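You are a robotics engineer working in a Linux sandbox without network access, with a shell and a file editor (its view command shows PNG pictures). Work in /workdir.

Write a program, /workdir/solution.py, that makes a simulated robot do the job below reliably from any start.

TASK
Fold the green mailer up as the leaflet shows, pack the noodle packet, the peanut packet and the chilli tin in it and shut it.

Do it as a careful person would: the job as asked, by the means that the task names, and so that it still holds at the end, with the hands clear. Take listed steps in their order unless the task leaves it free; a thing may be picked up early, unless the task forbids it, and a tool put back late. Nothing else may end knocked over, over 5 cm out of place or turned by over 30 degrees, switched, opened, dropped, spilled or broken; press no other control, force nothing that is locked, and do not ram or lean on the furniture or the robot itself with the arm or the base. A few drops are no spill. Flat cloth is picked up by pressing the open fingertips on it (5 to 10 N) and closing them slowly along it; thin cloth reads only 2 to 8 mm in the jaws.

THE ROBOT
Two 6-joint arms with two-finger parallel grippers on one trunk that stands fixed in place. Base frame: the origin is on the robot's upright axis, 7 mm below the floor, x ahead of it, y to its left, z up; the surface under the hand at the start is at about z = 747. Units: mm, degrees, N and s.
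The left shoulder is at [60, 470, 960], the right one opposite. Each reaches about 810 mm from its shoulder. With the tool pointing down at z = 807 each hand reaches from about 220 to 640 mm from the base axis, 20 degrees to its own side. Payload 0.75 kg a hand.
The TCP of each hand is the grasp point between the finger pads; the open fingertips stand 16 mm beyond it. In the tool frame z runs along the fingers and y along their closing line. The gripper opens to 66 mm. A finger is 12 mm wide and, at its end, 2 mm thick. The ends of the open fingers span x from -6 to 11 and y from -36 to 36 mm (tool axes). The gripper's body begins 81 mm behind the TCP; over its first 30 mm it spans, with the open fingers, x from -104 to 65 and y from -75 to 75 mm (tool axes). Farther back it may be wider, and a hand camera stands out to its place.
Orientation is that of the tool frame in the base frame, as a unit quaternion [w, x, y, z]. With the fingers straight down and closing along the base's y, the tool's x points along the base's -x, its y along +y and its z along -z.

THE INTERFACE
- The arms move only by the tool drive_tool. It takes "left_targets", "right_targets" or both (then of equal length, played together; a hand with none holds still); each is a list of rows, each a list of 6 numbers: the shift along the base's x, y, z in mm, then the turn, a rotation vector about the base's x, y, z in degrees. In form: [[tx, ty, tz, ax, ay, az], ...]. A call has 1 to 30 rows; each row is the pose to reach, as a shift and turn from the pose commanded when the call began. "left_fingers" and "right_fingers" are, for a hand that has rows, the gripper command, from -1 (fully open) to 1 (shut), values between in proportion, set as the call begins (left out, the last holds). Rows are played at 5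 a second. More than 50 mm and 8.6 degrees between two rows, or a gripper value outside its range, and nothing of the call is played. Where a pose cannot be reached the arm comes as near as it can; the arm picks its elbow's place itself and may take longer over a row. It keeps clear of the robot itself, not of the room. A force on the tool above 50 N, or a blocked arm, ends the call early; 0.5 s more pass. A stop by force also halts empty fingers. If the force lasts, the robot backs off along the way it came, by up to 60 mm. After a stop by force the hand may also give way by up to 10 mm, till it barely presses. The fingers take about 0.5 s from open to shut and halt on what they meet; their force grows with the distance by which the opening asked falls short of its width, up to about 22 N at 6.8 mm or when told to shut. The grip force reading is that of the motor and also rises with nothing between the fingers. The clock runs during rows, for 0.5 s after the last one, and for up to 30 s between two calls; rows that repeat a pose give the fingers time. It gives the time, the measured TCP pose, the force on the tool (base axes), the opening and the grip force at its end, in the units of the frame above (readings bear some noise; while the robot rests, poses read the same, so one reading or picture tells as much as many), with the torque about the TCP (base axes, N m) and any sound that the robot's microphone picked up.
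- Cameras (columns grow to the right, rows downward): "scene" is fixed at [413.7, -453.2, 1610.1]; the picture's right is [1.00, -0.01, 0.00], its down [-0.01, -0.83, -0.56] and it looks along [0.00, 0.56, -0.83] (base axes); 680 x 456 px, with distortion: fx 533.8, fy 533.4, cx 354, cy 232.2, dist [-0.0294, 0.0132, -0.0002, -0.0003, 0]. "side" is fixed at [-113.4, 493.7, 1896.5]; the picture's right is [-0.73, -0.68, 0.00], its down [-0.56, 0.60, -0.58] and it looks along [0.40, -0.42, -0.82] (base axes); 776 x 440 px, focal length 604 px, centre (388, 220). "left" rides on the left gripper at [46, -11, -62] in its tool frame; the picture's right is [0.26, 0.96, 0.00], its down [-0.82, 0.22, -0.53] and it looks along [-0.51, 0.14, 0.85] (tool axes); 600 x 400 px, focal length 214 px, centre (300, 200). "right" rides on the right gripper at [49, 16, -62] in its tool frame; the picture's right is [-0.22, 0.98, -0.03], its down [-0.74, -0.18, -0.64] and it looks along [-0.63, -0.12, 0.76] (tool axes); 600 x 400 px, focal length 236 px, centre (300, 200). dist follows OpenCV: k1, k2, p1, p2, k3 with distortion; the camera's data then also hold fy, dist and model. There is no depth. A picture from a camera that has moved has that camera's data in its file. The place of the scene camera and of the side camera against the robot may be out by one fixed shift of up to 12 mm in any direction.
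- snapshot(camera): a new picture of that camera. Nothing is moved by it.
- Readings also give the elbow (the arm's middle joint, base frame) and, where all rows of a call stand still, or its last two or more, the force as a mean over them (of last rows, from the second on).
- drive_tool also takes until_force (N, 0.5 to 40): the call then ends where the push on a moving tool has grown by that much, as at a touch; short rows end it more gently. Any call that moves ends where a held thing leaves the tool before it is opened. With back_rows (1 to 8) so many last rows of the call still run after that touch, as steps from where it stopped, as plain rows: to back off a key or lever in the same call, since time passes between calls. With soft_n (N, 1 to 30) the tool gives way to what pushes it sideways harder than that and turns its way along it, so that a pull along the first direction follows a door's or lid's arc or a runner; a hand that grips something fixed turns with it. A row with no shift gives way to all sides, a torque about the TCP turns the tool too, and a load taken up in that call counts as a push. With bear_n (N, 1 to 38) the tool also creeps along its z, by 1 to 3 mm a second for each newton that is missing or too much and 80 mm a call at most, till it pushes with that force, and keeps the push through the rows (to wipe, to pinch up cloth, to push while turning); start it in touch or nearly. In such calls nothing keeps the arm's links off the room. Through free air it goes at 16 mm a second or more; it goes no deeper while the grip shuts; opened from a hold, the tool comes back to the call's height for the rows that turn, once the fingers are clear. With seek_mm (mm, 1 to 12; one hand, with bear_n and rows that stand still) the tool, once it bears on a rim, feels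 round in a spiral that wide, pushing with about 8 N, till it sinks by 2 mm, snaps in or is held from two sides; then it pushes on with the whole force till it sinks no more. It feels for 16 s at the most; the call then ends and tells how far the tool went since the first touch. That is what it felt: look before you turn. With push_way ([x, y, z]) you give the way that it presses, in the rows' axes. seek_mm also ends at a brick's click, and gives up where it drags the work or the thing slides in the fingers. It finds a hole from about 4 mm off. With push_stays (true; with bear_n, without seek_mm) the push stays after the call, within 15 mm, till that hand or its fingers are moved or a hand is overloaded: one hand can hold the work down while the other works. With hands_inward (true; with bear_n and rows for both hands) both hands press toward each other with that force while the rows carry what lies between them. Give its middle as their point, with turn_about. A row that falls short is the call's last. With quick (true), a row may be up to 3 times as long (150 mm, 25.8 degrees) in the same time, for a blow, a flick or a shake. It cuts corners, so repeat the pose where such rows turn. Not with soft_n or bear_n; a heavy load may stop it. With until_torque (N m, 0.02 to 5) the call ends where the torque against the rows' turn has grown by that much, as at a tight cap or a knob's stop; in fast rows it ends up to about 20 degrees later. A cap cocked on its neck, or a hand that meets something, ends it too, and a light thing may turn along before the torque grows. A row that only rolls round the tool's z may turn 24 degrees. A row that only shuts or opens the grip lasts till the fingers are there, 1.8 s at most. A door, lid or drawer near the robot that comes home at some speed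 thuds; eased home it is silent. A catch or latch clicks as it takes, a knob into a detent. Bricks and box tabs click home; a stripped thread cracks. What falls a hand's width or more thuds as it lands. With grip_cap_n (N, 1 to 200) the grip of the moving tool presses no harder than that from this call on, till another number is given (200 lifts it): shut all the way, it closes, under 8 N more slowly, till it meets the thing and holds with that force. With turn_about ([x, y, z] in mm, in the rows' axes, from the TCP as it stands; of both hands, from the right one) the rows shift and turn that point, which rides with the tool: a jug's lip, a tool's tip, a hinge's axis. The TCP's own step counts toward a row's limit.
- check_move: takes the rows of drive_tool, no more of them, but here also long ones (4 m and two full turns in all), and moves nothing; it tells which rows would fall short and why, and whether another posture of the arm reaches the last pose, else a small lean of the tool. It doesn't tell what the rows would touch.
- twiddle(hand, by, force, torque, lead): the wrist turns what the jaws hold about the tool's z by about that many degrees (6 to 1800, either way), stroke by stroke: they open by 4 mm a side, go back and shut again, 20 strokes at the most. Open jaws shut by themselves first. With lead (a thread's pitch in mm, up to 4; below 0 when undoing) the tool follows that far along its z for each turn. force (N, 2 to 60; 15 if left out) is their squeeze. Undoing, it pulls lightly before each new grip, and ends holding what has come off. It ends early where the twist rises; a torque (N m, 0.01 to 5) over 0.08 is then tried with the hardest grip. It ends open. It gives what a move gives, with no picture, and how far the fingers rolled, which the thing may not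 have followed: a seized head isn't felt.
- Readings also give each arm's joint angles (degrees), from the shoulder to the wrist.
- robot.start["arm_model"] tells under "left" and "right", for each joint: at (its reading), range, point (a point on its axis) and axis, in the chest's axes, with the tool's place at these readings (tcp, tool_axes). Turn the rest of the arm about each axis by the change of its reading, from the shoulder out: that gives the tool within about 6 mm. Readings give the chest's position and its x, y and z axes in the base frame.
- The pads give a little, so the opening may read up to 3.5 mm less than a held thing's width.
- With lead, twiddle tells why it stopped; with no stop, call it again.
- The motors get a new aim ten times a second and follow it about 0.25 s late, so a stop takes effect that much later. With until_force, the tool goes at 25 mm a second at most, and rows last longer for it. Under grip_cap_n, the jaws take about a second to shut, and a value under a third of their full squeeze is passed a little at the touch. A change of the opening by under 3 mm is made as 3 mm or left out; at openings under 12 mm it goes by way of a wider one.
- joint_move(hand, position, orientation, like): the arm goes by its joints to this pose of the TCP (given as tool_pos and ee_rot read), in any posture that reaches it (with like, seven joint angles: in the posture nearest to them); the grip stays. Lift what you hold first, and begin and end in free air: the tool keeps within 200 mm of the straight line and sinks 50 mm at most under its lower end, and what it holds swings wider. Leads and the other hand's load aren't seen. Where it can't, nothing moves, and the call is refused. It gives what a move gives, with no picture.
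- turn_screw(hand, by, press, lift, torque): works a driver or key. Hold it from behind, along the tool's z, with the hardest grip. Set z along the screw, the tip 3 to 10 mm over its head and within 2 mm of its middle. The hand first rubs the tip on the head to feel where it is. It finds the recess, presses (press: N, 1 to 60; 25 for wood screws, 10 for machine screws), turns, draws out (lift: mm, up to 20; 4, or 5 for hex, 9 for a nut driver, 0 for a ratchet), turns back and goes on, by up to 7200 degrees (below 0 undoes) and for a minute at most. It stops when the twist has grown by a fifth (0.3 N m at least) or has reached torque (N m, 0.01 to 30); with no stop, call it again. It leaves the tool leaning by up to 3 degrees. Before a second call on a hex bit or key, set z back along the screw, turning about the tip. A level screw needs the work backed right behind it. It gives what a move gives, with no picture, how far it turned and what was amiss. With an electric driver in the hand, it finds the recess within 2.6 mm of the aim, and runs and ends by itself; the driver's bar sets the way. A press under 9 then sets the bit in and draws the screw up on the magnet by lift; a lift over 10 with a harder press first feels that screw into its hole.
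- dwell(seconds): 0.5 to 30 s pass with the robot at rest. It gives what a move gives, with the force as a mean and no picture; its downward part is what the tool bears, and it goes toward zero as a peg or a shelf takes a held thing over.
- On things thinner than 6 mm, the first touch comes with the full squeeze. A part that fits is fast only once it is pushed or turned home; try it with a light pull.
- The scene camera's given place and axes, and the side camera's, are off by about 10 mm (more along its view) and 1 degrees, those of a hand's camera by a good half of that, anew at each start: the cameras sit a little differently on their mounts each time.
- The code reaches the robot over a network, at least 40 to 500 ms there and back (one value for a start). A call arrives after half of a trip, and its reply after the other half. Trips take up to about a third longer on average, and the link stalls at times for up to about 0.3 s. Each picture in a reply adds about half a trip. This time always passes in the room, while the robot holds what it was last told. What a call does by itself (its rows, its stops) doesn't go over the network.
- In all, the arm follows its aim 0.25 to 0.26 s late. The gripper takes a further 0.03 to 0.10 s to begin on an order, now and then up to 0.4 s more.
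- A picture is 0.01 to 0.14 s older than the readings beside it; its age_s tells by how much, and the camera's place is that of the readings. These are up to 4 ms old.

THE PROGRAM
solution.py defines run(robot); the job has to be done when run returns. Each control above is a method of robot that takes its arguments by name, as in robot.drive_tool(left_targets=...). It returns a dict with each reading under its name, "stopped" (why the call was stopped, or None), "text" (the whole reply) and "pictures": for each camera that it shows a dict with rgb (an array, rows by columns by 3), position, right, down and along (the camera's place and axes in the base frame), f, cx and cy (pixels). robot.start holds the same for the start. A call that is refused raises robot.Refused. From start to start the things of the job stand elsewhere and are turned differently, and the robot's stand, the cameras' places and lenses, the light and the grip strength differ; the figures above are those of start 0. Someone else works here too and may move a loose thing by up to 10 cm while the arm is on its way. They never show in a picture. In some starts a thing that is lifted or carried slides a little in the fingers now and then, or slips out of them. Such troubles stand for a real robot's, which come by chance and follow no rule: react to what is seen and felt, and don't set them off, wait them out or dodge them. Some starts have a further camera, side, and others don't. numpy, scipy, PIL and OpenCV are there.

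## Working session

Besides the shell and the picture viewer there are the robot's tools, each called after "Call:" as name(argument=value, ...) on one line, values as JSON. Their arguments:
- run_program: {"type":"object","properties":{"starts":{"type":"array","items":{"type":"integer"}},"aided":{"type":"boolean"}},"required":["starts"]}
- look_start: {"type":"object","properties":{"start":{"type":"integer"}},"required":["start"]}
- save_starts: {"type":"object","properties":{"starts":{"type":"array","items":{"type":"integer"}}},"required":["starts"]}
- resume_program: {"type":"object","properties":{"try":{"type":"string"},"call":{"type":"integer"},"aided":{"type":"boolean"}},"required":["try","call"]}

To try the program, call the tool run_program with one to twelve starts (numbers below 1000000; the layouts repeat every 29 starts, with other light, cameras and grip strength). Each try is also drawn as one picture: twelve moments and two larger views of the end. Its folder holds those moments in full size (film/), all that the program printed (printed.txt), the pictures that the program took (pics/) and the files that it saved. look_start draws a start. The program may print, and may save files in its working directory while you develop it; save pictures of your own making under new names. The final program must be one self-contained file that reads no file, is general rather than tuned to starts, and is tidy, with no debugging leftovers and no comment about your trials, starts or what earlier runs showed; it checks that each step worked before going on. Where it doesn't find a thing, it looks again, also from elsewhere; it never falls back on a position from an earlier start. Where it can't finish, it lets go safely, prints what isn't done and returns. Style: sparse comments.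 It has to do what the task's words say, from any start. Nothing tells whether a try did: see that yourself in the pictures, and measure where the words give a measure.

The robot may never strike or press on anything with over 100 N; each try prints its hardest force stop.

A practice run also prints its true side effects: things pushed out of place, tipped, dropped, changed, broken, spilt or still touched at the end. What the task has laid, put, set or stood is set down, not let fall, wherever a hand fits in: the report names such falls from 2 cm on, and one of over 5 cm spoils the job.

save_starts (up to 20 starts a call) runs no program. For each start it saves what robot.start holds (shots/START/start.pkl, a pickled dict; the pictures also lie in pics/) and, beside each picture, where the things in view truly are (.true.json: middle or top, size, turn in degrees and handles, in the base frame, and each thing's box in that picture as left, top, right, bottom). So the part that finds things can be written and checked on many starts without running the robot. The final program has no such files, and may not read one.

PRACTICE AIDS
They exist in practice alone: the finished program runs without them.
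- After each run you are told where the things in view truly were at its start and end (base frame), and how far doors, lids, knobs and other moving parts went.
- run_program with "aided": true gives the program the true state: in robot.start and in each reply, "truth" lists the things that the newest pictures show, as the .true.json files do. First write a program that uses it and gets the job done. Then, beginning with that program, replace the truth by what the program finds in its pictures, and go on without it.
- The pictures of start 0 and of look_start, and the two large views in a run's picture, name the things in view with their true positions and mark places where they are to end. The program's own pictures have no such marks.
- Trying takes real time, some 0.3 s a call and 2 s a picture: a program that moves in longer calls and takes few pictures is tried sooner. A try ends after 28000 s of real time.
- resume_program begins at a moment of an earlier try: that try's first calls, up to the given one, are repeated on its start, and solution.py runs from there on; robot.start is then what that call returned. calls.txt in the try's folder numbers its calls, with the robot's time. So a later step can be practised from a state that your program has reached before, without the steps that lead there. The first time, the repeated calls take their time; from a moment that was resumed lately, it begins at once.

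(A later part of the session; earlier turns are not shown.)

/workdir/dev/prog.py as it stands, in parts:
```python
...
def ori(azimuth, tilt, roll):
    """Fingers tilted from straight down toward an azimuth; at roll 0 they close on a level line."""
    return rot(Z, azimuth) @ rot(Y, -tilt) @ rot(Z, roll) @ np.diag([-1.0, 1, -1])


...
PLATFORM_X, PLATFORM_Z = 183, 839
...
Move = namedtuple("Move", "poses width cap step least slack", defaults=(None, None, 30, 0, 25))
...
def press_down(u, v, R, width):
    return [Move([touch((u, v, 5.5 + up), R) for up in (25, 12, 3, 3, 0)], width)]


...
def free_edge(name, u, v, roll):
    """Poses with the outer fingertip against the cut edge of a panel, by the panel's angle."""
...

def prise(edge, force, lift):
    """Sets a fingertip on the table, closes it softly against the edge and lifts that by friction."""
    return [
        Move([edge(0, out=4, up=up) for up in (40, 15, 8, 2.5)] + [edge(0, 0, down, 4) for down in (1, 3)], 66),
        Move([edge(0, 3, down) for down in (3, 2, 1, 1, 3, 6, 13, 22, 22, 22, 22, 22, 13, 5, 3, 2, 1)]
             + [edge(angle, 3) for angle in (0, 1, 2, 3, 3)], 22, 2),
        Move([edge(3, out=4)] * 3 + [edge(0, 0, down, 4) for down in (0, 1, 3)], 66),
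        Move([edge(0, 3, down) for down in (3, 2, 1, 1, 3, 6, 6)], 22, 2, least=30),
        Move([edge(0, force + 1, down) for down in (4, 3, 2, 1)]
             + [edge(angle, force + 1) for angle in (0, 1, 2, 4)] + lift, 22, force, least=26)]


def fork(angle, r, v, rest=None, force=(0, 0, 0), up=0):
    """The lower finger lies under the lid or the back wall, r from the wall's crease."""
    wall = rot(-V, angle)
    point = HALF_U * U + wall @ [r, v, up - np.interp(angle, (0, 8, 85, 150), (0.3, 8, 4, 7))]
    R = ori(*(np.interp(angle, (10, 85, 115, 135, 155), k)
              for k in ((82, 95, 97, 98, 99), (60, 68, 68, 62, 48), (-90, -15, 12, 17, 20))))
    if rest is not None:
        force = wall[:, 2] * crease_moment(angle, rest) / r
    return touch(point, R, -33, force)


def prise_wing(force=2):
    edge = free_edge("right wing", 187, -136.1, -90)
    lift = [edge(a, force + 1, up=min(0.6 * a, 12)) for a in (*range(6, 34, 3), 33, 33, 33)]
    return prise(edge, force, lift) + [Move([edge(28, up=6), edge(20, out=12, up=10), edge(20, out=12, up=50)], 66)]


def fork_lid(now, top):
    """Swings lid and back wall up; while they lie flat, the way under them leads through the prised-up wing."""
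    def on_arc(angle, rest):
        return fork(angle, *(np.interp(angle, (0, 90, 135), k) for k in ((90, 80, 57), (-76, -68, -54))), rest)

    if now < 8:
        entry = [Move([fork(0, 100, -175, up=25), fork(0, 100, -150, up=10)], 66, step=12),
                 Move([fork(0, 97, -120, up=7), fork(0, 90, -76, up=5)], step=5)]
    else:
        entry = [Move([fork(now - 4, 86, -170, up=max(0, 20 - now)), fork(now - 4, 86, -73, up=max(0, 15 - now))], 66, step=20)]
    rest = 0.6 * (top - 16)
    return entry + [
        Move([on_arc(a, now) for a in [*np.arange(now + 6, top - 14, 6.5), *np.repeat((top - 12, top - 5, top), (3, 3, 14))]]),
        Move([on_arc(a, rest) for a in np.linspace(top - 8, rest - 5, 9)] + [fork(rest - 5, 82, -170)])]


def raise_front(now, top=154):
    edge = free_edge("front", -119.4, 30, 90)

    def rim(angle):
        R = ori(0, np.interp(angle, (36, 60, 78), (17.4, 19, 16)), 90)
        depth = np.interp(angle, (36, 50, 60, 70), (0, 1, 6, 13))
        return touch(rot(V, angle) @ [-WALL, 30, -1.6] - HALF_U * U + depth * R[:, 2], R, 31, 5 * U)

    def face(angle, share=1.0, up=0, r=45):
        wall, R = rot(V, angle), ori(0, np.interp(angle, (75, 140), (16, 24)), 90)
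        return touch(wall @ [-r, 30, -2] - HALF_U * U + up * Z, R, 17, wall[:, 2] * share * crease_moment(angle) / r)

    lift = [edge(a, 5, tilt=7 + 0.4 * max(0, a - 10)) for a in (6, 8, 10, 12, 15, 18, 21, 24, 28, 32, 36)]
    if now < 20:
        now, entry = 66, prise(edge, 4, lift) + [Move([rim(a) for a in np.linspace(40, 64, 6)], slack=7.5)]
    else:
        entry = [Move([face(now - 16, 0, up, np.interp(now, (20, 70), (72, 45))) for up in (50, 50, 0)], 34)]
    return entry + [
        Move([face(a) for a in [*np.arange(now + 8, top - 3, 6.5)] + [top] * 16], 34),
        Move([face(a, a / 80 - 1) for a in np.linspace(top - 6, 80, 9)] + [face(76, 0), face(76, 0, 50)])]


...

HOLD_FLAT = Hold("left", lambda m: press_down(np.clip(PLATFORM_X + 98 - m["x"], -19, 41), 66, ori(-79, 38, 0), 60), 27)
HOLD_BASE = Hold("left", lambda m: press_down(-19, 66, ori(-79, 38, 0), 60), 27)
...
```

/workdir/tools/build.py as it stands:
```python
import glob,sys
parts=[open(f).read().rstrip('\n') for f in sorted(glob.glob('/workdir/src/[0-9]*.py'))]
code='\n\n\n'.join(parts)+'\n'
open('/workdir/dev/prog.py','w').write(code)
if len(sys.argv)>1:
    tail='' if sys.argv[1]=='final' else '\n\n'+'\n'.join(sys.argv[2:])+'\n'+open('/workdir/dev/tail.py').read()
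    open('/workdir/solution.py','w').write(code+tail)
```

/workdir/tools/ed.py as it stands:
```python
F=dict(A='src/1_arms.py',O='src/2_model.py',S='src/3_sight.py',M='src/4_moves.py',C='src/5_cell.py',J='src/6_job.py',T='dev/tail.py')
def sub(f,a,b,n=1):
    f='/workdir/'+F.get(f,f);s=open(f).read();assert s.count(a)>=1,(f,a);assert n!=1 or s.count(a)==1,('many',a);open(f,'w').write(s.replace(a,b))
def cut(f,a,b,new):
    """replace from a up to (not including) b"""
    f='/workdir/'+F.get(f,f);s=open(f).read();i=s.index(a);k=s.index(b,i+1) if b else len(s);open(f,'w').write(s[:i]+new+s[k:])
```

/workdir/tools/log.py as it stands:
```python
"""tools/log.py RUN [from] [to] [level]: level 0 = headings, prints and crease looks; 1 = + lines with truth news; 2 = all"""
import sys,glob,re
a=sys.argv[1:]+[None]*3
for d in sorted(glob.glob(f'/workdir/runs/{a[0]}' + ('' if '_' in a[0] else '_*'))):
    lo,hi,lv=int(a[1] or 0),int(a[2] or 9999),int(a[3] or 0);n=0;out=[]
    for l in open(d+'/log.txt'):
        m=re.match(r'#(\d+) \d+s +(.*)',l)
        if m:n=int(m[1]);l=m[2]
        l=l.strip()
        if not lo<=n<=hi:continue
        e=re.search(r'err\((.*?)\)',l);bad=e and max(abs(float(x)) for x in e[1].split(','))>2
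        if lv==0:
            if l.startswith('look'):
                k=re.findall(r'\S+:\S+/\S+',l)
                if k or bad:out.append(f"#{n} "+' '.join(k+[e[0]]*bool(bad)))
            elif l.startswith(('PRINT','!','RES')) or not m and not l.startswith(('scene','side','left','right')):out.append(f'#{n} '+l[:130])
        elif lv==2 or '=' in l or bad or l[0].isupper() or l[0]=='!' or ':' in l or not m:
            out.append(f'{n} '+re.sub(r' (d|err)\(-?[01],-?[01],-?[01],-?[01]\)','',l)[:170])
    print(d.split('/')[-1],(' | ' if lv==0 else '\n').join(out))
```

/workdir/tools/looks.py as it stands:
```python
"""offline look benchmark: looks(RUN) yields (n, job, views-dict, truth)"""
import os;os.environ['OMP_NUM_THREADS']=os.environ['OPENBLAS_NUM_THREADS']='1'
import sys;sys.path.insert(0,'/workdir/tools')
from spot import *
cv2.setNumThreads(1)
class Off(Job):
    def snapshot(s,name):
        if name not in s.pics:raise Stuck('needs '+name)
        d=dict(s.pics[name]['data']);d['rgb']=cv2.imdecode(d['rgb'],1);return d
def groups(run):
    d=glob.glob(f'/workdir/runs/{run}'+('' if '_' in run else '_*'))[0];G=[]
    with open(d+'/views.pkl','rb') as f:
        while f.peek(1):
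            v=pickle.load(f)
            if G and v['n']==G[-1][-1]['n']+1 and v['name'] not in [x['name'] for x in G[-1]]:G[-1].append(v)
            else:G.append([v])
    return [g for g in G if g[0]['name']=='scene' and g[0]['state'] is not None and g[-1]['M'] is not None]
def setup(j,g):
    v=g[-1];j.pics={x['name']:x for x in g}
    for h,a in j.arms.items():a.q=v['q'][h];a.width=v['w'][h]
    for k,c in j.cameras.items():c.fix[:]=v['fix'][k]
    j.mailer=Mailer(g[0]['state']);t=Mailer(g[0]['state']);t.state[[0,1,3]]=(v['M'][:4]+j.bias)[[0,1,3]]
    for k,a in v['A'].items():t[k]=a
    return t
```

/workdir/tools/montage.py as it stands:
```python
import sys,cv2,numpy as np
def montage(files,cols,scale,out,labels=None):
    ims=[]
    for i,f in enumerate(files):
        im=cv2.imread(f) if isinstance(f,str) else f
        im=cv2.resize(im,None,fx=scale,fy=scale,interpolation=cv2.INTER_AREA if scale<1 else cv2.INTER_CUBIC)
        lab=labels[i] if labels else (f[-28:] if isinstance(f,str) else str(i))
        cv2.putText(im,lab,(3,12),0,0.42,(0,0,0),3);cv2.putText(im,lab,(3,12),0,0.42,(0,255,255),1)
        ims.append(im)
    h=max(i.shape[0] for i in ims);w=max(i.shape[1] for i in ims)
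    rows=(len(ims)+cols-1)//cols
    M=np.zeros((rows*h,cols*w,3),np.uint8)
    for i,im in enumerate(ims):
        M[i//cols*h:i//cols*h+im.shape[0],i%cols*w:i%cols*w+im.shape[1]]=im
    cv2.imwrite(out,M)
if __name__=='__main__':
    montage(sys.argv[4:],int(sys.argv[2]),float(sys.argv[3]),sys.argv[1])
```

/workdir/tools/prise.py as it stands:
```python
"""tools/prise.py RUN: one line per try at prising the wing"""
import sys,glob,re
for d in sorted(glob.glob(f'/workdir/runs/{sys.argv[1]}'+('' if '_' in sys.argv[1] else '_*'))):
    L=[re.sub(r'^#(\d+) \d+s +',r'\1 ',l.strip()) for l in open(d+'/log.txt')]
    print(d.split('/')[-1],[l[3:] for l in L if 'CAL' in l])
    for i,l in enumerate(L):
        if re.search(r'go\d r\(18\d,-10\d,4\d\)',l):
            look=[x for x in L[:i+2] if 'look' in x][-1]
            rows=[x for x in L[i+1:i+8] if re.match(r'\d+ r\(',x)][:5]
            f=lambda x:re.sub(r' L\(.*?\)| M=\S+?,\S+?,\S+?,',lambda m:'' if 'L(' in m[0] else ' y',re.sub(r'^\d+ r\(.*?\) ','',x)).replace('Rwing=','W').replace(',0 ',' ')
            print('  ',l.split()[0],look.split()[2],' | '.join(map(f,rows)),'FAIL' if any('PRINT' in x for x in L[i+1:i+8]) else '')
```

```bash
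cd /workdir && python3 tools/log.py 155 0 999 2 | cut -c1-150 | head -40;  python3 tools/prise.py 156
```

```text
155_start20 54 RESUMED 154_start20 off 0.1
54 STEP 1 raising the back wall
54 CREASE right wing
55 go1 l(165,103,33) e(0,-2,3) L(3,-3,-2) w66
58 look (336,-44,737,-2)
59 l(165,104,8) e(0,-1,3) L(4,-3,-1) w40
60 l(165,105,6) e(0,1,-3) L(0,0,-14) w40
61 l(165,105,6) e(0,0,-0) L(2,-2,-30) w40 F39
64 look (336,-45,737,-1)
65 go1 r(186,-106,46) e(-1,1,2) L(1,0,-1) w66
66 r(187,-108,3) e(0,-1,-1) L(-2,-1,-0) w66
67 r(186,-106,4) e(-1,-1,-3) L(5,7,-3) w59
68 r(187,-109,3) e(0,-2,-1) L(-3,-2,1) w65
69 r(186,-107,3) e(-1,-2,-1) L(1,4,-5) w57
70 r(181,-83,49) e(-6,13,3) L(-2,0,2) w28 Rwing=74
71 r(189,-115,71) e(2,-3,-2) L(-5,-3,4) w66 Rwing=35
73 go2 r(-192,-181,292) e(0,-1,-0) L(0,0,-2) w66
76 look (337,-45,737,-1) Rwing:34/35
76 PRINT marks 0:0 1:54 2:76 sim 120 real 63
156_start18 []
   60 (241,-179,736,-11) e(-2,-1,-1) w66 | e(-2,-4,-2) w54 W2 | e(-1,0,-0) w66 | e(0,-2,-1) w58 | e(-1,6,2) w28 W67 
```

```bash
cd /workdir && python3 - <<'E'
import sys; sys.path.insert(0,'tools')
from ed import *
cut('M','def prise(edge, force, lift):','def fork(','''def prise(edge, lift, width, least):
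    """Sets a fingertip on the table, closes it softly against the edge and lifts that by friction."""
    return [
        Move([edge(0, out=4, up=up) for up in (40, 15, 8, 2.5)] + [edge(0, 0, down, 4) for down in (1, 3)], 66),
        Move([edge(0, 3, down) for down in (3, 2, 1, 1, 3, 6, 13, 22, 22, 22, 22, 22, 13, 5, 3, 2, 1)]
             + [edge(angle, 3) for angle in (0, 1, 2, 3, 3)], 22, 2),
        Move([edge(3, out=4)] * 3 + [edge(0, 0, down, 4) for down in (0, 1, 3)], 66),
        Move([edge(0, 3, down) for down in (3, 2, 1, 1, 3, 6, 6)], 22, 2, least=30),
        Move([edge(0, 5, down) for down in (4, 3, 2, 1)] + [edge(a, 5) for a in (0, 1, 2, 4)] + lift, width, 4, least=least)]


''')
cut('M','def prise_wing(force=2):','def fork_lid(','''def prise_wing():
    edge = free_edge("right wing", 187, -136.1, -90)
    lift = [edge(a, np.interp(a, (15, 33), (5, 2)), up=min(0.6 * a, 12)) for a in (*range(6, 34, 3), 33, 33, 33)]
    return prise(edge, lift, 33, 0) + [Move([edge(28, up=6), edge(20, out=12, up=10), edge(20, out=12, up=50)], 66)]


''')
sub('M','prise(edge, 4, lift)','prise(edge, lift, 22, 26)')
sub('M','press_down(np.clip(PLATFORM_X + 98 - m["x"], -19, 41), 66, ori(-79, 38, 0), 60)','press_down(160, 105, ori(-70, 50, 0), 36)')
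E
python3 tools/build.py; UPTO=2 timeout 560 python3 tools/dry.py | cut -c1-200
```

```text
0 / 0.1>373,-98,-9(1:j14) / | 105s 19h cpu7
1 / 1>326,-181,8 10>380,-175,-3 / | 134s 24h cpu14
2 / 0.1>348,-74,-18(1:j1-0) / | 111s 23h cpu11
3 / 1.1>269,-149,-18(1:j14) 10>304,-148,-7 / | 124s 20h cpu15
4 / 3.1>263,-240,-14(0:plat3 1:plat3) 10>297,-239,-3 / | 153s 30h cpu23
5 / 3>326,-214,9 10>377,-234,3 / | 144s 26h cpu13
6 / / | 104s 18h cpu4
7 / 1>315,-109,-2 / | 113s 22h cpu7
8 / 2.1>395,-268,12(1:j1-15) <folding the right wing: the left hand does not reach [ 530. -133.  775> 0.1>395,-268,12(1:j1-15) <folding the right wing: the left hand does not reach [ 530. -133.  775> 
9 / 1.1>316,-165,-10(1:j12) / | 116s 23h cpu10
10 / 1>337,-122,-6 / | 110s 18h cpu8
11 / 1>363,-132,10 / | 121s 24h cpu9
12 / / | 99s 16h cpu3
13 / 2.1>338,-211,-1(1:j11) 10>369,-195,2 / | 134s 22h cpu16
14 / 0.1>355,-161,-15(1:j1-15) <folding the right wing: the left hand does not reach [ 536. -100.  767> 1.1>343,-163,-9(1:j1-1) / | 113s 21h cpu15
15 / 2.1>347,-189,-0(1:j14) / | 116s 20h cpu10
16 / 10>301,-223,-5 / | 121s 21h cpu8
17 / 0.1>363,-151,9(card:boar4) 10>383,-159,-9 / | 113s 17h cpu10
18 / 10>271,-165,-14(card:boar4) 10>297,-187,-3 / | 139s 23h cpu14
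19 / 1.1>283,-116,-19(1:j15) 10>308,-125,-7 / | 133s 25h cpu17
20 / / | 100s 16h cpu3
21 / 2>377,-200,12 0.1>377,-200,12 / | 123s 23h cpu14
22 / 1.1>254,-159,-27(1:j1-17 card:boar2) <folding the right wing: the left hand does not reach [ 444. -137.  750> 0.1>254,-159,-27(1:j1-17 card:boar2) <folding the right wing: the left hand does not 
23 / 2.1>332,-220,6 10>339,-199,-1 / | 141s 26h cpu17
24 / / | 107s 20h cpu5
25 / 2>295,-107,-5 10>300,-114,-5 / | 134s 22h cpu9
26 / 1>332,-158,6 / | 112s 19h cpu6
27 / 1>324,-191,1 / | 109s 19h cpu5
28 / 2.1>371,-199,-2(1:j1-6) <folding the right wing: the left hand does not reach [ 535. -101.  749> 0.1>371,-199,-2(1:j1-6) <folding the right wing: the left hand does not reach [ 535. -101.  749> 0
```

```bash
cd /workdir && python3 tools/log.py 154_start25 170 370 1 | cut -c1-150
```

```text
154_start25 170 look (306,-116,740,0) back:77/82
170 STEP 2 raising the front wall
170 CREASE front
170 PLACE (377,-114,740,-6)
176 r(82,-70,103) e(1,0,1) L(-1,-1,0) w23 back=78
177 r(81,-70,103) e(0,0,-0) L(1,1,-0) w2 lid=-3 Rwing=7
181 PLACE (380,-115,740,1)
183 r(83,-69,103) e(1,0,0) L(-2,-1,1) w2 M=384,-116,742,1,0
185 look (385,-113,740,1) d(5,2,0,0) back:77/80
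192 r(82,-159,149) e(0,-1,1) L(-1,0,1) w28 lid=-6 Rwing=17
194 look (386,-113,740,1) back:76/80
202 r(-83,31,44) e(-5,1,-2) L(7,1,4) w55 M=385,-116,747,1,3 Louter=3 front=32
203 r(-50,30,61) e(3,0,4) L(6,2,-3) w43 M=385,-116,742,1,0 Louter=-0 front=75
204 r(3,31,25) e(4,1,-3) L(-1,-6,-6) w32 Lfe=-71 front=160 Rfe=-71
205 r(-53,32,98) e(0,2,-0) L(3,3,-3) w33 Lfe=-35 front=88 Rfe=-35
210 look (386,-114,740,1) front:89/88 back:76/80
210 STEP 3 folding the ears in
210 CREASE right back ear
213 r(82,-123,8) e(1,-2,-1) L(2,2,-4) w0 Rbe=3
214 r(25,-74,18) e(0,-1,-0) L(8,7,-6) w0 back=76 Rbe=122
215 r(37,-166,31) e(0,-1,3) L(1,1,-1) w0 Rbe=67
219 look (386,-114,740,1) Rbe:73/67 back:72/76
219 CREASE right front ear
224 r(-91,-113,10) e(-2,0,1) L(4,3,-1) w0 Rfe=-10
225 r(-23,-74,19) e(2,-1,1) L(1,1,-1) w0 front=85 Rfe=122
226 r(-37,-166,30) e(-1,-1,1) L(-1,0,3) w0 Rfe=67
230 look (386,-114,740,1) Rfe:66/67 back:72/76
230 CREASE right back ear
233 r(66,-79,45) e(2,-5,-0) L(1,3,-1) w40 Rbe=127
234 r(56,-77,47) e(1,-3,2) L(1,2,-2) w4 back=89 Rbe=172
235 r(51,-151,48) e(-1,-1,2) L(0,0,0) w48 Rbe=95
237 go2 r(112,-195,245) e(-1,3,0) L(0,-1,-0) w48 back=80
240 look (386,-114,740,1) Rbe:98/95 back:75/80
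240 CREASE right front ear
243 r(-52,-74,43) e(1,0,-2) L(-3,-3,2) w40 front=80 Rfe=122
244 r(-55,-74,45) e(0,0,0) L(3,4,-5) w5 front=91 Rfe=172
245 r(-50,-150,48) e(2,0,2) L(0,0,-3) w48 Rfe=93
246 go1 r(96,-206,259) e(0,0,0) L(1,0,-2) w48 front=85
249 look (386,-114,740,1) Rfe:90/93 back:75/80
249 CREASE left back ear
249 ! refused
250 ! refused
254 r(6,-85,8) e(-3,5,3) L(7,3,-3) w2 back=86
255 r(6,-89,5) e(-1,-3,-4) L(-5,-3,-16) w2 back=90 Rbe=91
260 look (387,-114,740,2) back:86/90
264 l(81,124,7) e(1,2,-2) L(-2,1,2) w0 Lbe=-2
265 l(24,72,19) e(-1,0,1) L(-5,7,3) w0 Lbe=127
266 l(37,166,28) e(0,1,-0) L(-4,5,3) w0 Lbe=70
271 look (386,-114,740,1) Lbe:76/70 back:86/90
271 CREASE left front ear
273 l(-91,111,11) e(-2,-2,2) L(-2,5,-0) w0 Lfe=-8
274 l(-20,75,18) e(4,2,-0) L(-3,4,5) w0 Lfe=121
275 l(-34,166,29) e(2,1,1) L(1,-4,-5) w0 Lfe=66
279 look (387,-114,740,2) Lfe:66/66 back:86/90
279 CREASE left back ear
279 PLACE (394,-138,740,7)
281 r(7,-88,5) e(0,0,-1) L(-5,-2,-17) w2 M=399,-136,742,3,0 Rbe=88 Rfe=87
285 look (401,-134,740,4) d(7,5,0,-3) back:86/90
288 l(54,75,47) e(0,1,1) L(0,-1,-1) w40 Lbe=132
289 l(54,72,46) e(0,-2,1) L(-7,11,3) w5 Lbe=172
290 l(52,152,45) e(0,2,-0) L(-1,1,-1) w48 Lbe=93
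295 look (400,-133,740,4) Lbe:96/93 back:86/90
295 CREASE left front ear
299 l(-49,75,48) e(4,1,3) L(-2,2,2) w40 Lfe=118 front=78
300 l(-57,74,47) e(-3,0,2) L(6,-14,-9) w5 Lfe=172 front=88
301 l(-50,148,47) e(2,-2,1) L(-1,3,3) w48 Lfe=94
305 look (400,-134,740,4) Lfe:91/94 back:86/90
305 STEP 4 locking the left side
307 r(-23,-120,86) e(0,0,1) L(2,1,4) w28 M=400,-129,742,3,0 back=82
310 look (401,-126,740,4) d(1,7,0,-0) back:78/82
314 look (401,-126,740,4) back:78/82
316 r(12,-87,12) e(3,3,7) L(4,2,-4) w2 M=402,-129,742,4,0 back=85 Rbe=93 Rfe=93
317 r(10,-90,6) e(-2,-3,-6) L(-6,-3,-12) w2 back=92 Rbe=90 Rfe=91
321 look (403,-127,740,5) d(2,-1,0,1) back:89/92
321 PLACE (399,-105,740,-22)
321 PLACE (368,-107,740,2)
323 r(7,-87,5) e(0,0,-1) L(1,1,-20) w2 M=377,-102,742,-5,0 Rbe=86 Rfe=85
327 look (378,-100,740,-4) d(11,7,0,-6) back:89/92
329 r(8,-93,5) e(-1,-1,-2) L(1,1,-18) w2 M=370,-107,742,0,0 Rfe=83
333 look (371,-105,740,1) d(3,2,0,-1) back:89/92
337 r(6,-95,5) e(0,1,1) L(5,4,-19) w2 M=369,-113,772,1,19 front=85 Router=19
339 r(6,-95,5) e(-1,0,-0) L(2,1,-16) w2 M=368,-108,742,1,0 Louter=16 Ltop=8 Linner=7 Router=2
342 look (369,-106,740,2) d(-2,-1,0,1) Louter:18/15 front:91/85 back:88/92
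343 l(5,162,83) e(2,3,-1) L(1,-2,-3) w30 Louter=54
344 l(13,100,84) e(6,3,0) L(8,-15,-6) w66 Louter=86 Ltop=16 Linner=16 Lwing=-3
345 l(15,74,57) e(9,5,5) L(6,-14,-9) w66 Louter=90 Ltop=29 Linner=48 Lwing=-5
346 l(16,73,48) e(9,2,5) L(-14,21,2) w63 Ltop=26 Lbe=100 Linner=72
347 !  stopped in row 4 (left hand): the held thing left the tool; the commanded pose is now the measured one Lbe=110 Lfe=99 Linner=84 Lwing=-2
348 l(16,73,43) e(9,1,6) L(-4,3,1) w54 Lbe=101 Lfe=95 Linner=87
349 !  stopped in row 3 (left hand): the held thing left the tool; the commanded pose is now the measured one Ltop=29 Lbe=107 Lfe=97 Linner=105
350 l(14,78,35) e(10,2,5) L(-8,9,0) w40 Lbe=105 Linner=108
351 !  stopped in row 3 (left hand): the held thing left the tool; the commanded pose is now the measured one Ltop=32 Lbe=97 Lfe=94 Linner=119
352 l(8,82,27) e(6,2,0) L(-8,11,5) w30 Linner=122
353 l(3,84,23) e(2,0,-0) L(-3,3,-1) w22 Ltop=34 Lbe=92 Lfe=90 Linner=128
355 l(0,90,24) e(3,0,-5) L(-7,11,8) w8 Ltop=54 Lbe=90 Linner=125
356 l(-1,91,22) e(2,1,-5) L(-6,9,-7) w9 Ltop=59 Linner=121
361 l(-1,91,22) e(0,-1,-0) L(-4,6,5) w26 Linner=117
363 look (369,-106,740,3) back:86/92 Ltop=56 Linner=115
364 l(-3,91,85) e(0,0,-1) L(-1,1,1) w26 Ltop=53
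365 l(-3,89,87) e(0,-1,1) L(-1,2,0) w0 Linner=108
366 l(-3,93,81) e(0,3,-5) L(-3,4,4) w0 Ltop=59 Linner=88
367 l(-5,92,83) e(-2,2,-3) L(-1,3,2) w26 Ltop=55
367 PRINT locking the left side: the tabs did not click
368 l(-24,90,130) e(-1,0,-3) L(-3,6,4) w66 Ltop=52
369 r(5,-94,5) e(0,0,-0) L(-5,-3,-22) w2 F35 Ltop=48
370 l(-25,90,130) e(-1,0,-0) L(0,1,1) w66 Ltop=44
```

```bash
cd /workdir && cat tools/rollseq.py | head -20; python3 tools/rollseq.py 154 | cut -c1-230
```

```text
import sys,glob,re
for r in sys.argv[1:]:
  for d in sorted(glob.glob(f'/workdir/runs/{r}'+('' if '_' in r else '_*'))):
    A={};o={4:[],5:[]};step=0;done={}
    for l in open(d+'/log.txt'):
        m=re.search(r'STEP (\d)',l)
        if m:step=int(m[1])
        new=dict(re.findall(r' (\w+)=(-?\d+)(?=\s)',l))
        for k,v in new.items():A[k]=int(v)
        if step not in(4,5) or done.get(step):continue
        S='L' if step==4 else 'R'
        if (S+'top' in new or S+'inner' in new) and A.get(S+'top',0)>30:o[step].append(f"{A.get(S+'top')}/{A.get(S+'inner',0)}")
        if re.search('! click',l):o[step].append('CL');done[step]=1
        if 'PRINT' in l and o[step]:o[step].append('FAIL');done[step]=1
    for k in o:
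        if o[k]:print(d.split('/')[-1],'LR'[k-4],' '.join(o[k]))
154_start18 L 56/13 58/9 76/14 74/29 74/46 74/70 71/85 68/98 68/103 68/112 71/110 66/114 63/117 60/110 40/68 FAIL
154_start21 L 62/13 58/9 78/13 87/22 89/37 92/48 95/60 91/73 88/77 69/111 73/107 78/103 86/94 CL
154_start21 R 65/11 83/11 99/11 99/37 99/54 99/61 71/109 77/103 80/101 CL
154_start22 L 52/11 81/11 88/23 92/32 92/47 95/59 95/67 70/110 79/102 CL
154_start22 R 64/13 82/13 99/9 99/33 99/39 99/53 99/60 81/87 86/80 69/111 77/103 80/101 CL
154_start23 L 55/13 52/10 80/12 88/18 88/34 93/50 95/59 95/66 86/80 84/83 69/110 81/100 CL
154_start23 R 63/13 82/13 99/10 99/30 99/36 99/50 99/55 99/60 91/72 79/90 81/86 74/106 81/99 CL
154_start24 L 63/13 83/13 94/13 94/32 98/42 98/56 98/63 89/76 78/90 82/86 72/100 FAIL
154_start24 R 66/11 84/11 99/11 99/28 99/38 99/52 99/60 95/67 83/84 71/104 FAIL
154_start25 L 32/119 32/122 34/128 54/125 59/121 59/117 56/115 53/115 53/108 59/88 55/88 FAIL
154_start28 L 38/41 38/38 38/57 40/74 FAIL
154_start4 L 56/12 56/9 82/9 93/13 98/33 98/39 98/51 98/61 93/69 76/94 83/84 69/111 75/105 78/102 80/99 CL
154_start4 R 66/11 84/11 99/11 99/30 99/38 99/53 99/60 88/76 90/73 75/105 82/99 CL
154_start5 L 63/12 63/8 74/20 83/29 86/53 86/68 90/75 70/110 72/108 76/104 80/101 CL
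154_start5 R 66/12 84/12 97/12 99/30 99/40 99/54 99/61 73/107 76/104 80/101 CL
154_start6 L 61/10 82/10 90/19 98/35 98/50 98/60 96/66 78/92 68/112 75/105 77/102 86/93 CL
154_start6 R 69/12 87/12 99/12 99/33 99/54 99/60 91/72 96/66 70/110 77/104 79/100 93/86 CL
```

```bash
cd /workdir && python3 tools/log.py 154_start28 395 440 1 | cut -c1-130; python3 tools/log.py 154_start18 590 640 1 | cut -c1-130 | grep -v "held thing"; python3 tools/log.py 154_start6 262 285 1 | cut -c1-130| grep -v "held thing"; cat tools/raw.py
```

```text
154_start28 396 PLACE (427,-74,746,24)
396 PLACE (436,-66,746,31)
398 r(6,-89,5) e(0,0,-1) L(-5,-1,-11) w2 M=433,-70,747,31,0
402 look (436,-67,746,31) d(0,-2,0,0) front:73/70
405 r(6,-89,7) e(0,1,-0) L(-2,0,-8) w2 M=435,-73,774,31,17 front=72 Router=17
407 r(7,-88,5) e(0,0,-0) L(3,0,-14) w2 M=433,-69,747,31,0 Router=4 Louter=16 Ltop=8 Linner=7
410 look (436,-67,746,31) Louter:21/15
411 l(3,161,83) e(0,2,-2) L(0,-3,1) w30 Louter=52 Ltop=11
412 l(7,98,83) e(0,2,-0) L(0,3,-1) w66 Louter=86 Ltop=18 Linner=14
413 l(8,73,54) e(1,4,1) L(0,-5,-5) w66 Louter=91 Ltop=38 Lbe=96 Lwing=-4 Linner=41
413 PLACE (393,-108,746,-6)
415 r(6,-90,5) e(0,0,-0) L(-2,-2,-15) w2 M=388,-113,747,-6,0 Lbe=94 Linner=38
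419 l(10,71,48) e(3,0,6) L(0,0,-6) w63 Linner=57
420 l(10,72,42) e(4,0,5) L(0,-1,1) w53 Ltop=40 Linner=74
420 PRINT locking the left side: the left hand does not reach [403. -33. 777.]
421 l(-5,97,84) e(2,-1,-1) L(-3,4,4) w66 Louter=74 Ltop=25 Lwing=-1 Linner=44
424 l(-12,105,113) e(-1,-1,0) L(-7,9,3) w66 Louter=51 Ltop=20 Linner=37
426 go2 l(-101,542,215) e(0,0,1) L(-2,0,1) w66 front=74
428 r(-22,-113,88) e(0,2,2) L(2,1,-2) w28 back=80
434 look (392,-111,746,-5) d(0,-3,0,0) err(-1,-2,0,-1) Louter:50/51 Ltop:54/20 Linner:1/37 Lwing:-17/-1 back:90/80
154_start18 592 look (317,-164,736,-8) front:82/79
595 r(10,-93,11) e(1,-1,-2) L(0,0,-24) w2 M=321,-165,763,-11,16 Rwing=81 Rbe=85 Router=16 Rfe=86
597 r(10,-87,11) e(1,1,-0) L(-2,-1,-17) w2 M=323,-162,739,-12,1 Linner=8 Rwing=102 Rbe=89 Ltop=8 Louter=19 Router=3 Rfe=88
598 r(11,-87,11) e(1,1,-0) L(-2,-2,-30) w2 Rwing=104
600 look (326,-162,736,-11) d(9,2,0,-3) err(0,0,-2,-1) Louter:25/18
601 l(4,162,83) e(1,3,-2) L(0,-1,2) w30 M=324,-162,742,-11,4 Louter=54
602 l(10,99,86) e(3,3,2) L(-1,0,0) w66 M=324,-162,738,-11,0 Lbe=96 Ltop=11 Louter=91 Lfe=95
603 l(15,74,57) e(8,5,4) L(-2,0,-5) w66 Lbe=108 Linner=13 Ltop=56 Lfe=104
603 PLACE (328,-135,736,-16)
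605 r(11,-91,11) e(1,0,0) L(-1,-1,-22) w2 M=327,-139,738,-15,0 Lbe=98 Linner=9 Rbe=92 Ltop=58 Lfe=97 Rfe=91
609 l(12,71,48) e(5,0,5) L(-9,9,0) w63 Lbe=103 Linner=14 Ltop=76 Lfe=103
610 l(14,72,48) e(7,0,10) L(-1,0,-3) w53 Linner=29 Ltop=74
612 l(1,75,27) e(-2,-1,-4) L(7,-6,-5) w42 Lbe=89 Linner=70 Louter=88 Lfe=89
613 l(-1,78,22) e(-3,-2,-4) L(1,0,-2) w30 Linner=85 Ltop=71 front=81
614 l(-2,82,20) e(-2,-2,-4) L(1,0,-2) w23 Linner=98 Ltop=68
615 l(-6,86,20) e(-3,-4,0) L(2,-1,-4) w23 Linner=103
616 l(-8,88,22) e(-5,-3,-7) L(-3,4,5) w8 Linner=112 Louter=90
617 l(-8,89,20) e(-5,-2,-7) L(5,-4,-18) w9 Linner=110 Ltop=71
620 l(-8,89,18) e(-5,-2,-9) L(1,0,-29) w9 F36 Linner=114 Ltop=66
621 l(-8,88,17) e(0,0,-0) L(-1,1,0) w9 Linner=117 Ltop=63
622 l(-10,87,17) e(-1,-1,-0) L(-1,1,-0) w26 Linner=110 Ltop=60
624 look (329,-142,736,-14) d(0,-3,0,1) front:86/82 back:86/81
625 l(-6,92,81) e(-3,2,-5) L(3,-3,-1) w26 Linner=68 Ltop=40 Louter=54
627 l(-5,93,79) e(-2,2,-7) L(2,-2,-1) w0 Lbe=92 Louter=51
628 l(-4,90,82) e(-1,-1,-4) L(-2,2,3) w26 Louter=54
628 PRINT locking the left side: the tabs did not click
629 l(-25,89,127) e(-3,1,-6) L(-2,2,2) w66 Rwing=107
631 l(-27,93,121) e(-2,3,-6) L(-3,3,2) w66 M=329,-141,738,-15,0
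634 r(8,-87,11) e(0,0,0) L(2,2,-5) w2 M=331,-141,737,-16,0 Rwing=104 Rbe=92
635 r(-22,-116,90) e(-1,-1,-1) L(1,0,-1) w28 back=77
154_start6 262 look (365,-110,742,4) err(1,-1,-2,1) Louter:24/14 back:87/90
263 l(6,162,82) e(2,3,-2) L(0,-2,-1) w30 Louter=53
264 l(10,99,84) e(4,3,1) L(7,-14,-3) w66 M=362,-113,742,3,0 Linner=10 Ltop=12 Louter=90
265 l(16,73,56) e(9,4,3) L(2,-8,-2) w66 Ltop=61 Lbe=99
266 l(14,72,46) e(7,2,3) L(-30,52,16) w63 Ltop=82
267 l(14,74,42) e(7,2,4) L(-3,2,-1) w55 Linner=19 Ltop=90 Lbe=93
268 l(11,77,33) e(7,1,2) L(-3,3,-1) w41 Linner=35 Ltop=98 Lfe=90 Router=1
269 l(9,80,29) e(7,1,2) L(-3,3,2) w31 Linner=50
272 l(1,85,24) e(4,-6,4) L(-6,12,6) w24 Linner=66 Ltop=96 Lbe=90
273 l(0,86,32) e(3,-4,3) L(-4,6,3) w16 M=361,-113,746,4,2 Linner=92 Ltop=78
274 l(-2,90,22) e(1,-1,2) L(-1,1,-1) w23 M=361,-113,742,4,0
275 l(-2,90,24) e(1,0,-5) L(-3,5,3) w8 M=361,-113,744,4,1 Linner=112 Ltop=68
276 l(-3,91,21) e(0,1,-6) L(-2,4,-10) w9 M=361,-113,742,4,0 Linner=105 Ltop=75
281 l(-3,93,17) e(0,2,-4) L(-3,5,5) w26 Linner=102 Ltop=77
283 look (364,-108,742,5) back:86/90
import sys;sys.path.insert(0,'/workdir/tools')
from views import *
T=[];L=[]
for a in sys.argv[1:]:
    run,N=a.split(':');N=[int(k) for k in N.split(',')]
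    for r in records(run):
        if r['n'] in N:T.append(cv2.resize(cv2.imdecode(r['data']['rgb'],1)[...,::-1],(420,280),interpolation=cv2.INTER_AREA));L.append(f"{run[4:]} {r['n']}")
montage(T,min(3,len(T)),1,'/workdir/view/a.png',L)
```

```bash
cd /workdir && sed -n '/^def fit/,/^def find_blank/p' src/3_sight.py | head -130; cat tools/lookbench.py; cat tools/views.py | head -40
```

```text
def fit(views, mailer, spread, reaches, cameras=()):
    """Moves the mailer, and the given cameras, onto the edges in the views.

    Returns how many edges agree in each view, and the doubt left in the mailer's state.
    """
    n = len(STATE)
    prior = np.diag(1 / (np.concatenate([spread] + [camera.spread for camera in cameras]) ** 2 + 1e-6))
    moved = np.concatenate([np.zeros(n)] + [camera.fix for camera in cameras])
    for reach in reaches:
        frames, twists, rows = mailer.frames(), mailer.twists(), []
        for view in views:
            view.place()
            panels, offsets, slopes = view.edges(*frames, reach)
            own = -slopes @ view.twists.T
            J = np.hstack([slopes @ twists.T * MOVED_BY[panels]] + [own * (c is view.camera) for c in cameras])
            rows.append((J, own[:, 6:] * view.camera.jitter, offsets, offsets.copy()))
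        scale = max(0.5, reach / 5)
        for _ in range(4):
            H, g, shakes = prior.copy(), -prior @ moved, []
            for J, shake, offsets, rest in rows:
                w = 1 / (scale ** 2 + rest ** 2) / 4
                shakes.append(np.linalg.solve(shake.T * w @ shake + np.eye(6), shake.T * w))
                steady = (J - shake @ (shakes[-1] @ J)).T * w
                H, g = H + steady @ J, g + steady @ offsets
            step = np.linalg.solve(H, g)
            for (J, shake, offsets, rest), solver in zip(rows, shakes):
                rest[:] = offsets - J @ step
                rest -= shake @ (solver @ rest)
        moved += step
        mailer.state += step[:n]
        for camera, part in zip(cameras, step[n:].reshape(-1, 12)):
            camera.fix += part
    for view in views:
        view.place()
    return np.array([np.sum(np.abs(row[3]) < 1.2) for row in rows]), np.sqrt(np.diag(np.linalg.inv(H)))


def locate(views, mailer, creases, rng=None):
    """The mailer as the views show it, the share of its outline that agrees, and the doubt in its place.

    The named creases may have any angle. With a random generator the search reaches far.
    """
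    named = [STATE.index(name) for name in creases]
    springy = ["lid"] if mailer["right top"] > 10 else [k for k in ("front", "back") if mailer[k] > 10 > mailer["left top"]]
    walls = [STATE.index(name) for name in springy]
    steps, price = np.zeros((2, len(STATE)))
    for keys, step, cost in (([0, 1], 48, 0.06), (3, 16, 0.2), (walls, 12, 0.5), (named, 24, 0.04)):
        steps[keys], price[keys] = step, cost

    def score(state):
        frames = Mailer(state).frames()
        return sum(view.cover(*frames) for view in views) - np.abs(state - mailer.state) @ price

    state = mailer.state
    if rng:
        state = breed(lambda states: [-score(s) for s in states], state, Mailer([70, 70, 0, 15]).state, rng)
    state = climb(score, climb(score, state, Mailer(steps[:4]).state, 4), steps, 4)
    for k in named:
        other = max((np.r_[state[:k], angle, state[k + 1:]] for angle in range(-75, 121, 15)), key=score)
        if score(other) > score(state) + 3:
            state = climb(score, other, steps, 4)
    seen = Mailer(state)
    if score(state) < score(np.r_[mailer.state[:4], state[4:]]) + 5 * len(views):
        seen.state[:4] = mailer.state[:4]
    spread = np.r_[5, 5, 0.3, 3, np.where(np.abs(state[4:]) < 3, 0.7, 2.5)]
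    spread[walls + named] = 8
    doubt = fit(views, seen, spread, (8, 5, 3, 3))[1]
    good, bad = np.sum([view.agreement(*seen.frames()) for view in views], 0)
    seen.state = np.where(steps > 0, seen.state, mailer.state)
    return seen, good / (good + bad + 10), np.max(doubt[[0, 1, 3]] / [1, 1, 0.6])


def level_grid(low, high, cell):
    return np.stack(np.meshgrid(*(np.arange(a, b, cell) for a, b in zip(low, high))), -1)


def stamp(parts, yaw, cell):
    """A picture of (weight, outline) parts, turned about its middle."""
    half = int(max(norm(outline).max() for _, outline in parts) / cell) + 3
    image = np.zeros((2 * half + 1, 2 * half + 1), np.float32)
    for weight, outline in parts:
        corners = outline @ rot(Z, yaw)[:2, :2].T / cell + half
        cv2.fillPoly(image, [np.round(8 * corners).astype(np.int32)], weight, shift=3)
    return image


def match(layers, shapes, yaws, low, high, cell):
    """Finds where level shapes (height, weight, outline) best cover the (view, map) layers: x, y, yaw and score."""
    grid = level_grid(low, high, cell)
    maps = {z: np.mean([sample(layer, view.project(np.insert(grid, 2, z, 2))) for view, layer in layers], 0)
            for z in {shape[0] for shape in shapes}}
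    best = (0, 0, 0, -np.inf)
    for yaw in yaws:
        kernels = {z: stamp([shape[1:] for shape in shapes if shape[0] == z], yaw, cell) for z in maps}
        score = sum(cv2.filter2D(maps[z], -1, kernels[z], borderType=cv2.BORDER_CONSTANT) for z in maps)
        score /= sum(kernel.clip(0).sum() for kernel in kernels.values())
        if score.max() > best[3]:
            best = (*grid.reshape(-1, 2)[score.argmax()], yaw, score.max())
    return best


def oblong(length, width):
    return np.array([(1, 1), (-1, 1), (-1, -1), (1, -1)]) * [length / 2, width / 2]


def find_blank(views, z):
import sys,time,re;sys.path.insert(0,'/workdir/tools')
from looks import *
short = lambda k: k.replace('left ', 'L').replace('right ', 'R').replace('front ear', 'fe').replace('back ear', 'be')
LONG={short(k):k for k in STATE}
def one(a):
    run,noside,shake=a;d=glob.glob(f'/workdir/runs/{run}'+('' if '_' in run else '_*'))[0]
    names={int(m[1]):[LONG[k] for k in re.findall(r' (\w+):\S+/',m[2])] for m in re.finditer(r'#(\d+) \d+s look(.*)',open(d+'/log.txt').read())}
    j=load(run,9999,Off);out=[];rng=np.random.default_rng(1)
    for g in groups(run):
        if g[-1]['n'] not in names or g[-1]['n']<50:continue
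        t=setup(j,g);c=names[g[-1]['n']];m=j.mailer
        if abs(g[-1]['M'][4])>2:continue
        for k in STATE[4:]:
            if k not in c and abs(m[k]-t[k])>25:m[k]=t[k]
        if shake:m.state[[0,1,3]]=t.state[[0,1,3]]+rng.uniform(-1,1,3)*[80,80,20]
        views=[j.view(k) for k in j.pics if not(noside and k=='side')]
        s,q,dbt=locate(views,m,c)
        if q<.75:s,q,dbt=max((s,q,dbt),locate(views,m,c,rng),key=lambda k:k[1])
        out.append((run,g[-1]['n'],apart(s.state[:4],t.state[:4]),q,dbt,{short(k):(round(s[k]),round(t[k])) for k in {*c,'front','back'} if abs(s[k]-t[k])>9}))
    return out
if __name__=='__main__':
    from multiprocessing import Pool
    P=Pool(2)
    for noside,shake in((0,0),(0,1),(1,0),(1,1)):
        t0=time.time();R=sum(P.map(one,[(r,noside,shake) for r in sys.argv[1:]]),[]);e=np.array([r[2:5] for r in R])
        print('noside',noside,'shake',shake,len(R),'err',np.percentile(e[:,0],[50,90,100]),'q of good',100*np.percentile(e[e[:,0]<6,1],[0,5,25,50]),'%.0fs'%(time.time()-t0))
        print('  bad',*[f'{r[0]}#{r[1]}:{r[2]:.0f}/q{100*r[3]:.0f}/d{r[4]:.1f}' for r in R if r[2]>=6][:14]);print('  ang',*[f'{r[0]}#{r[1]}{r[5]}'.replace(' ','').replace("'",'') for r in R if r[5] and r[2]<6][:14])
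"""access to the pictures and states that a dev run kept"""
import os;os.environ['OMP_NUM_THREADS']=os.environ['OPENBLAS_NUM_THREADS']='1'
import sys,pickle,glob;sys.path[:0]=['/workdir/tools','/workdir/dev']
from prog import *
from montage import montage
np.set_printoptions(precision=1,suppress=True,linewidth=200)
class Mock:
    class Refused(Exception):pass
    def __init__(s,st):s.start=st
def folder(run):return glob.glob(f'/workdir/runs/{run}'+('' if '_' in run else '_*'))[0]
def records(run):
    out=[]
    with open(folder(run)+'/views.pkl','rb') as f:
        try:
            while 1:out.append(pickle.load(f))
        except EOFError:return out
def unpack(t):
    k,v=t
    return Block(*v) if k=='Block' else Pose(*v) if k=='Pose' else Mailer(v) if k=='Mailer' else {a:unpack(b) for a,b in v.items()} if k=='dict' else v
def job(run,mark=None,cls=Job):
    st,marks=pickle.load(open(folder(run)+'/marks.pkl','rb'));j=cls(Mock(st));d=marks[max(marks) if mark is None else mark][1]
    j.__dict__.update({k:unpack(v) for k,v in d[0].items()})
    for h,a in j.arms.items():a.__dict__.update({k:unpack(v) for k,v in d[1][h].items()})
    for k,c in j.cameras.items():c.fix[:]=d[2][k]['fix'][1];c.cast=d[2][k]['cast'][1];j.first[k].place()
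    return j
def view(j,r):
    for h,a in j.arms.items():a.q=r['q'][h];a.width=r['w'][h];a.rest()
    for k,c in j.cameras.items():c.fix[:]=r['fix'][k]
    if r['state'] is not None:j.mailer=Mailer(r['state'])
    return View(j.cameras[r['name']],{**r['data'],'rgb':cv2.imdecode(r['data']['rgb'],1)})
def draw(v,m=None,crop=0,k=1):
    im=cv2.resize(v.rgb[...,::-1].astype(np.uint8),None,fx=k,fy=k)
    if m is not None:
        R,t=m.frames()
        for i,p in enumerate(PANELS.values()):cv2.polylines(im,[np.round(8*((v.project(p.outline@R[i].T+t[i])+.5)*k-.5)).astype(np.int32)],True,(255,0,255),1,cv2.LINE_AA,3)
        if crop:c=(v.project(m.state[:3]+60*Z)*k).astype(int);im=cv2.copyMakeBorder(im,*[crop*2]*4,0)[c[1]+crop:c[1]+3*crop,c[0]+crop:c[0]+3*crop]
    return im.copy()
if __name__=='__main__':
    j=job(sys.argv[1]);N=[int(a) for a in sys.argv[2:]];rs=[r for r in records(sys.argv[1]) if r['n'] in N]
    montage([draw(view(j,r),j.mailer,170*(r['name'] not in SIGN)) if r['name'] not in SIGN else cv2.resize(draw(view(j,r),j.mailer),(340,227),interpolation=cv2.INTER_AREA) for r in rs],min(4,len(rs)),1,'/workdir/view/a.png',[f"{r['n']} {r['name']}" for r in rs])
```

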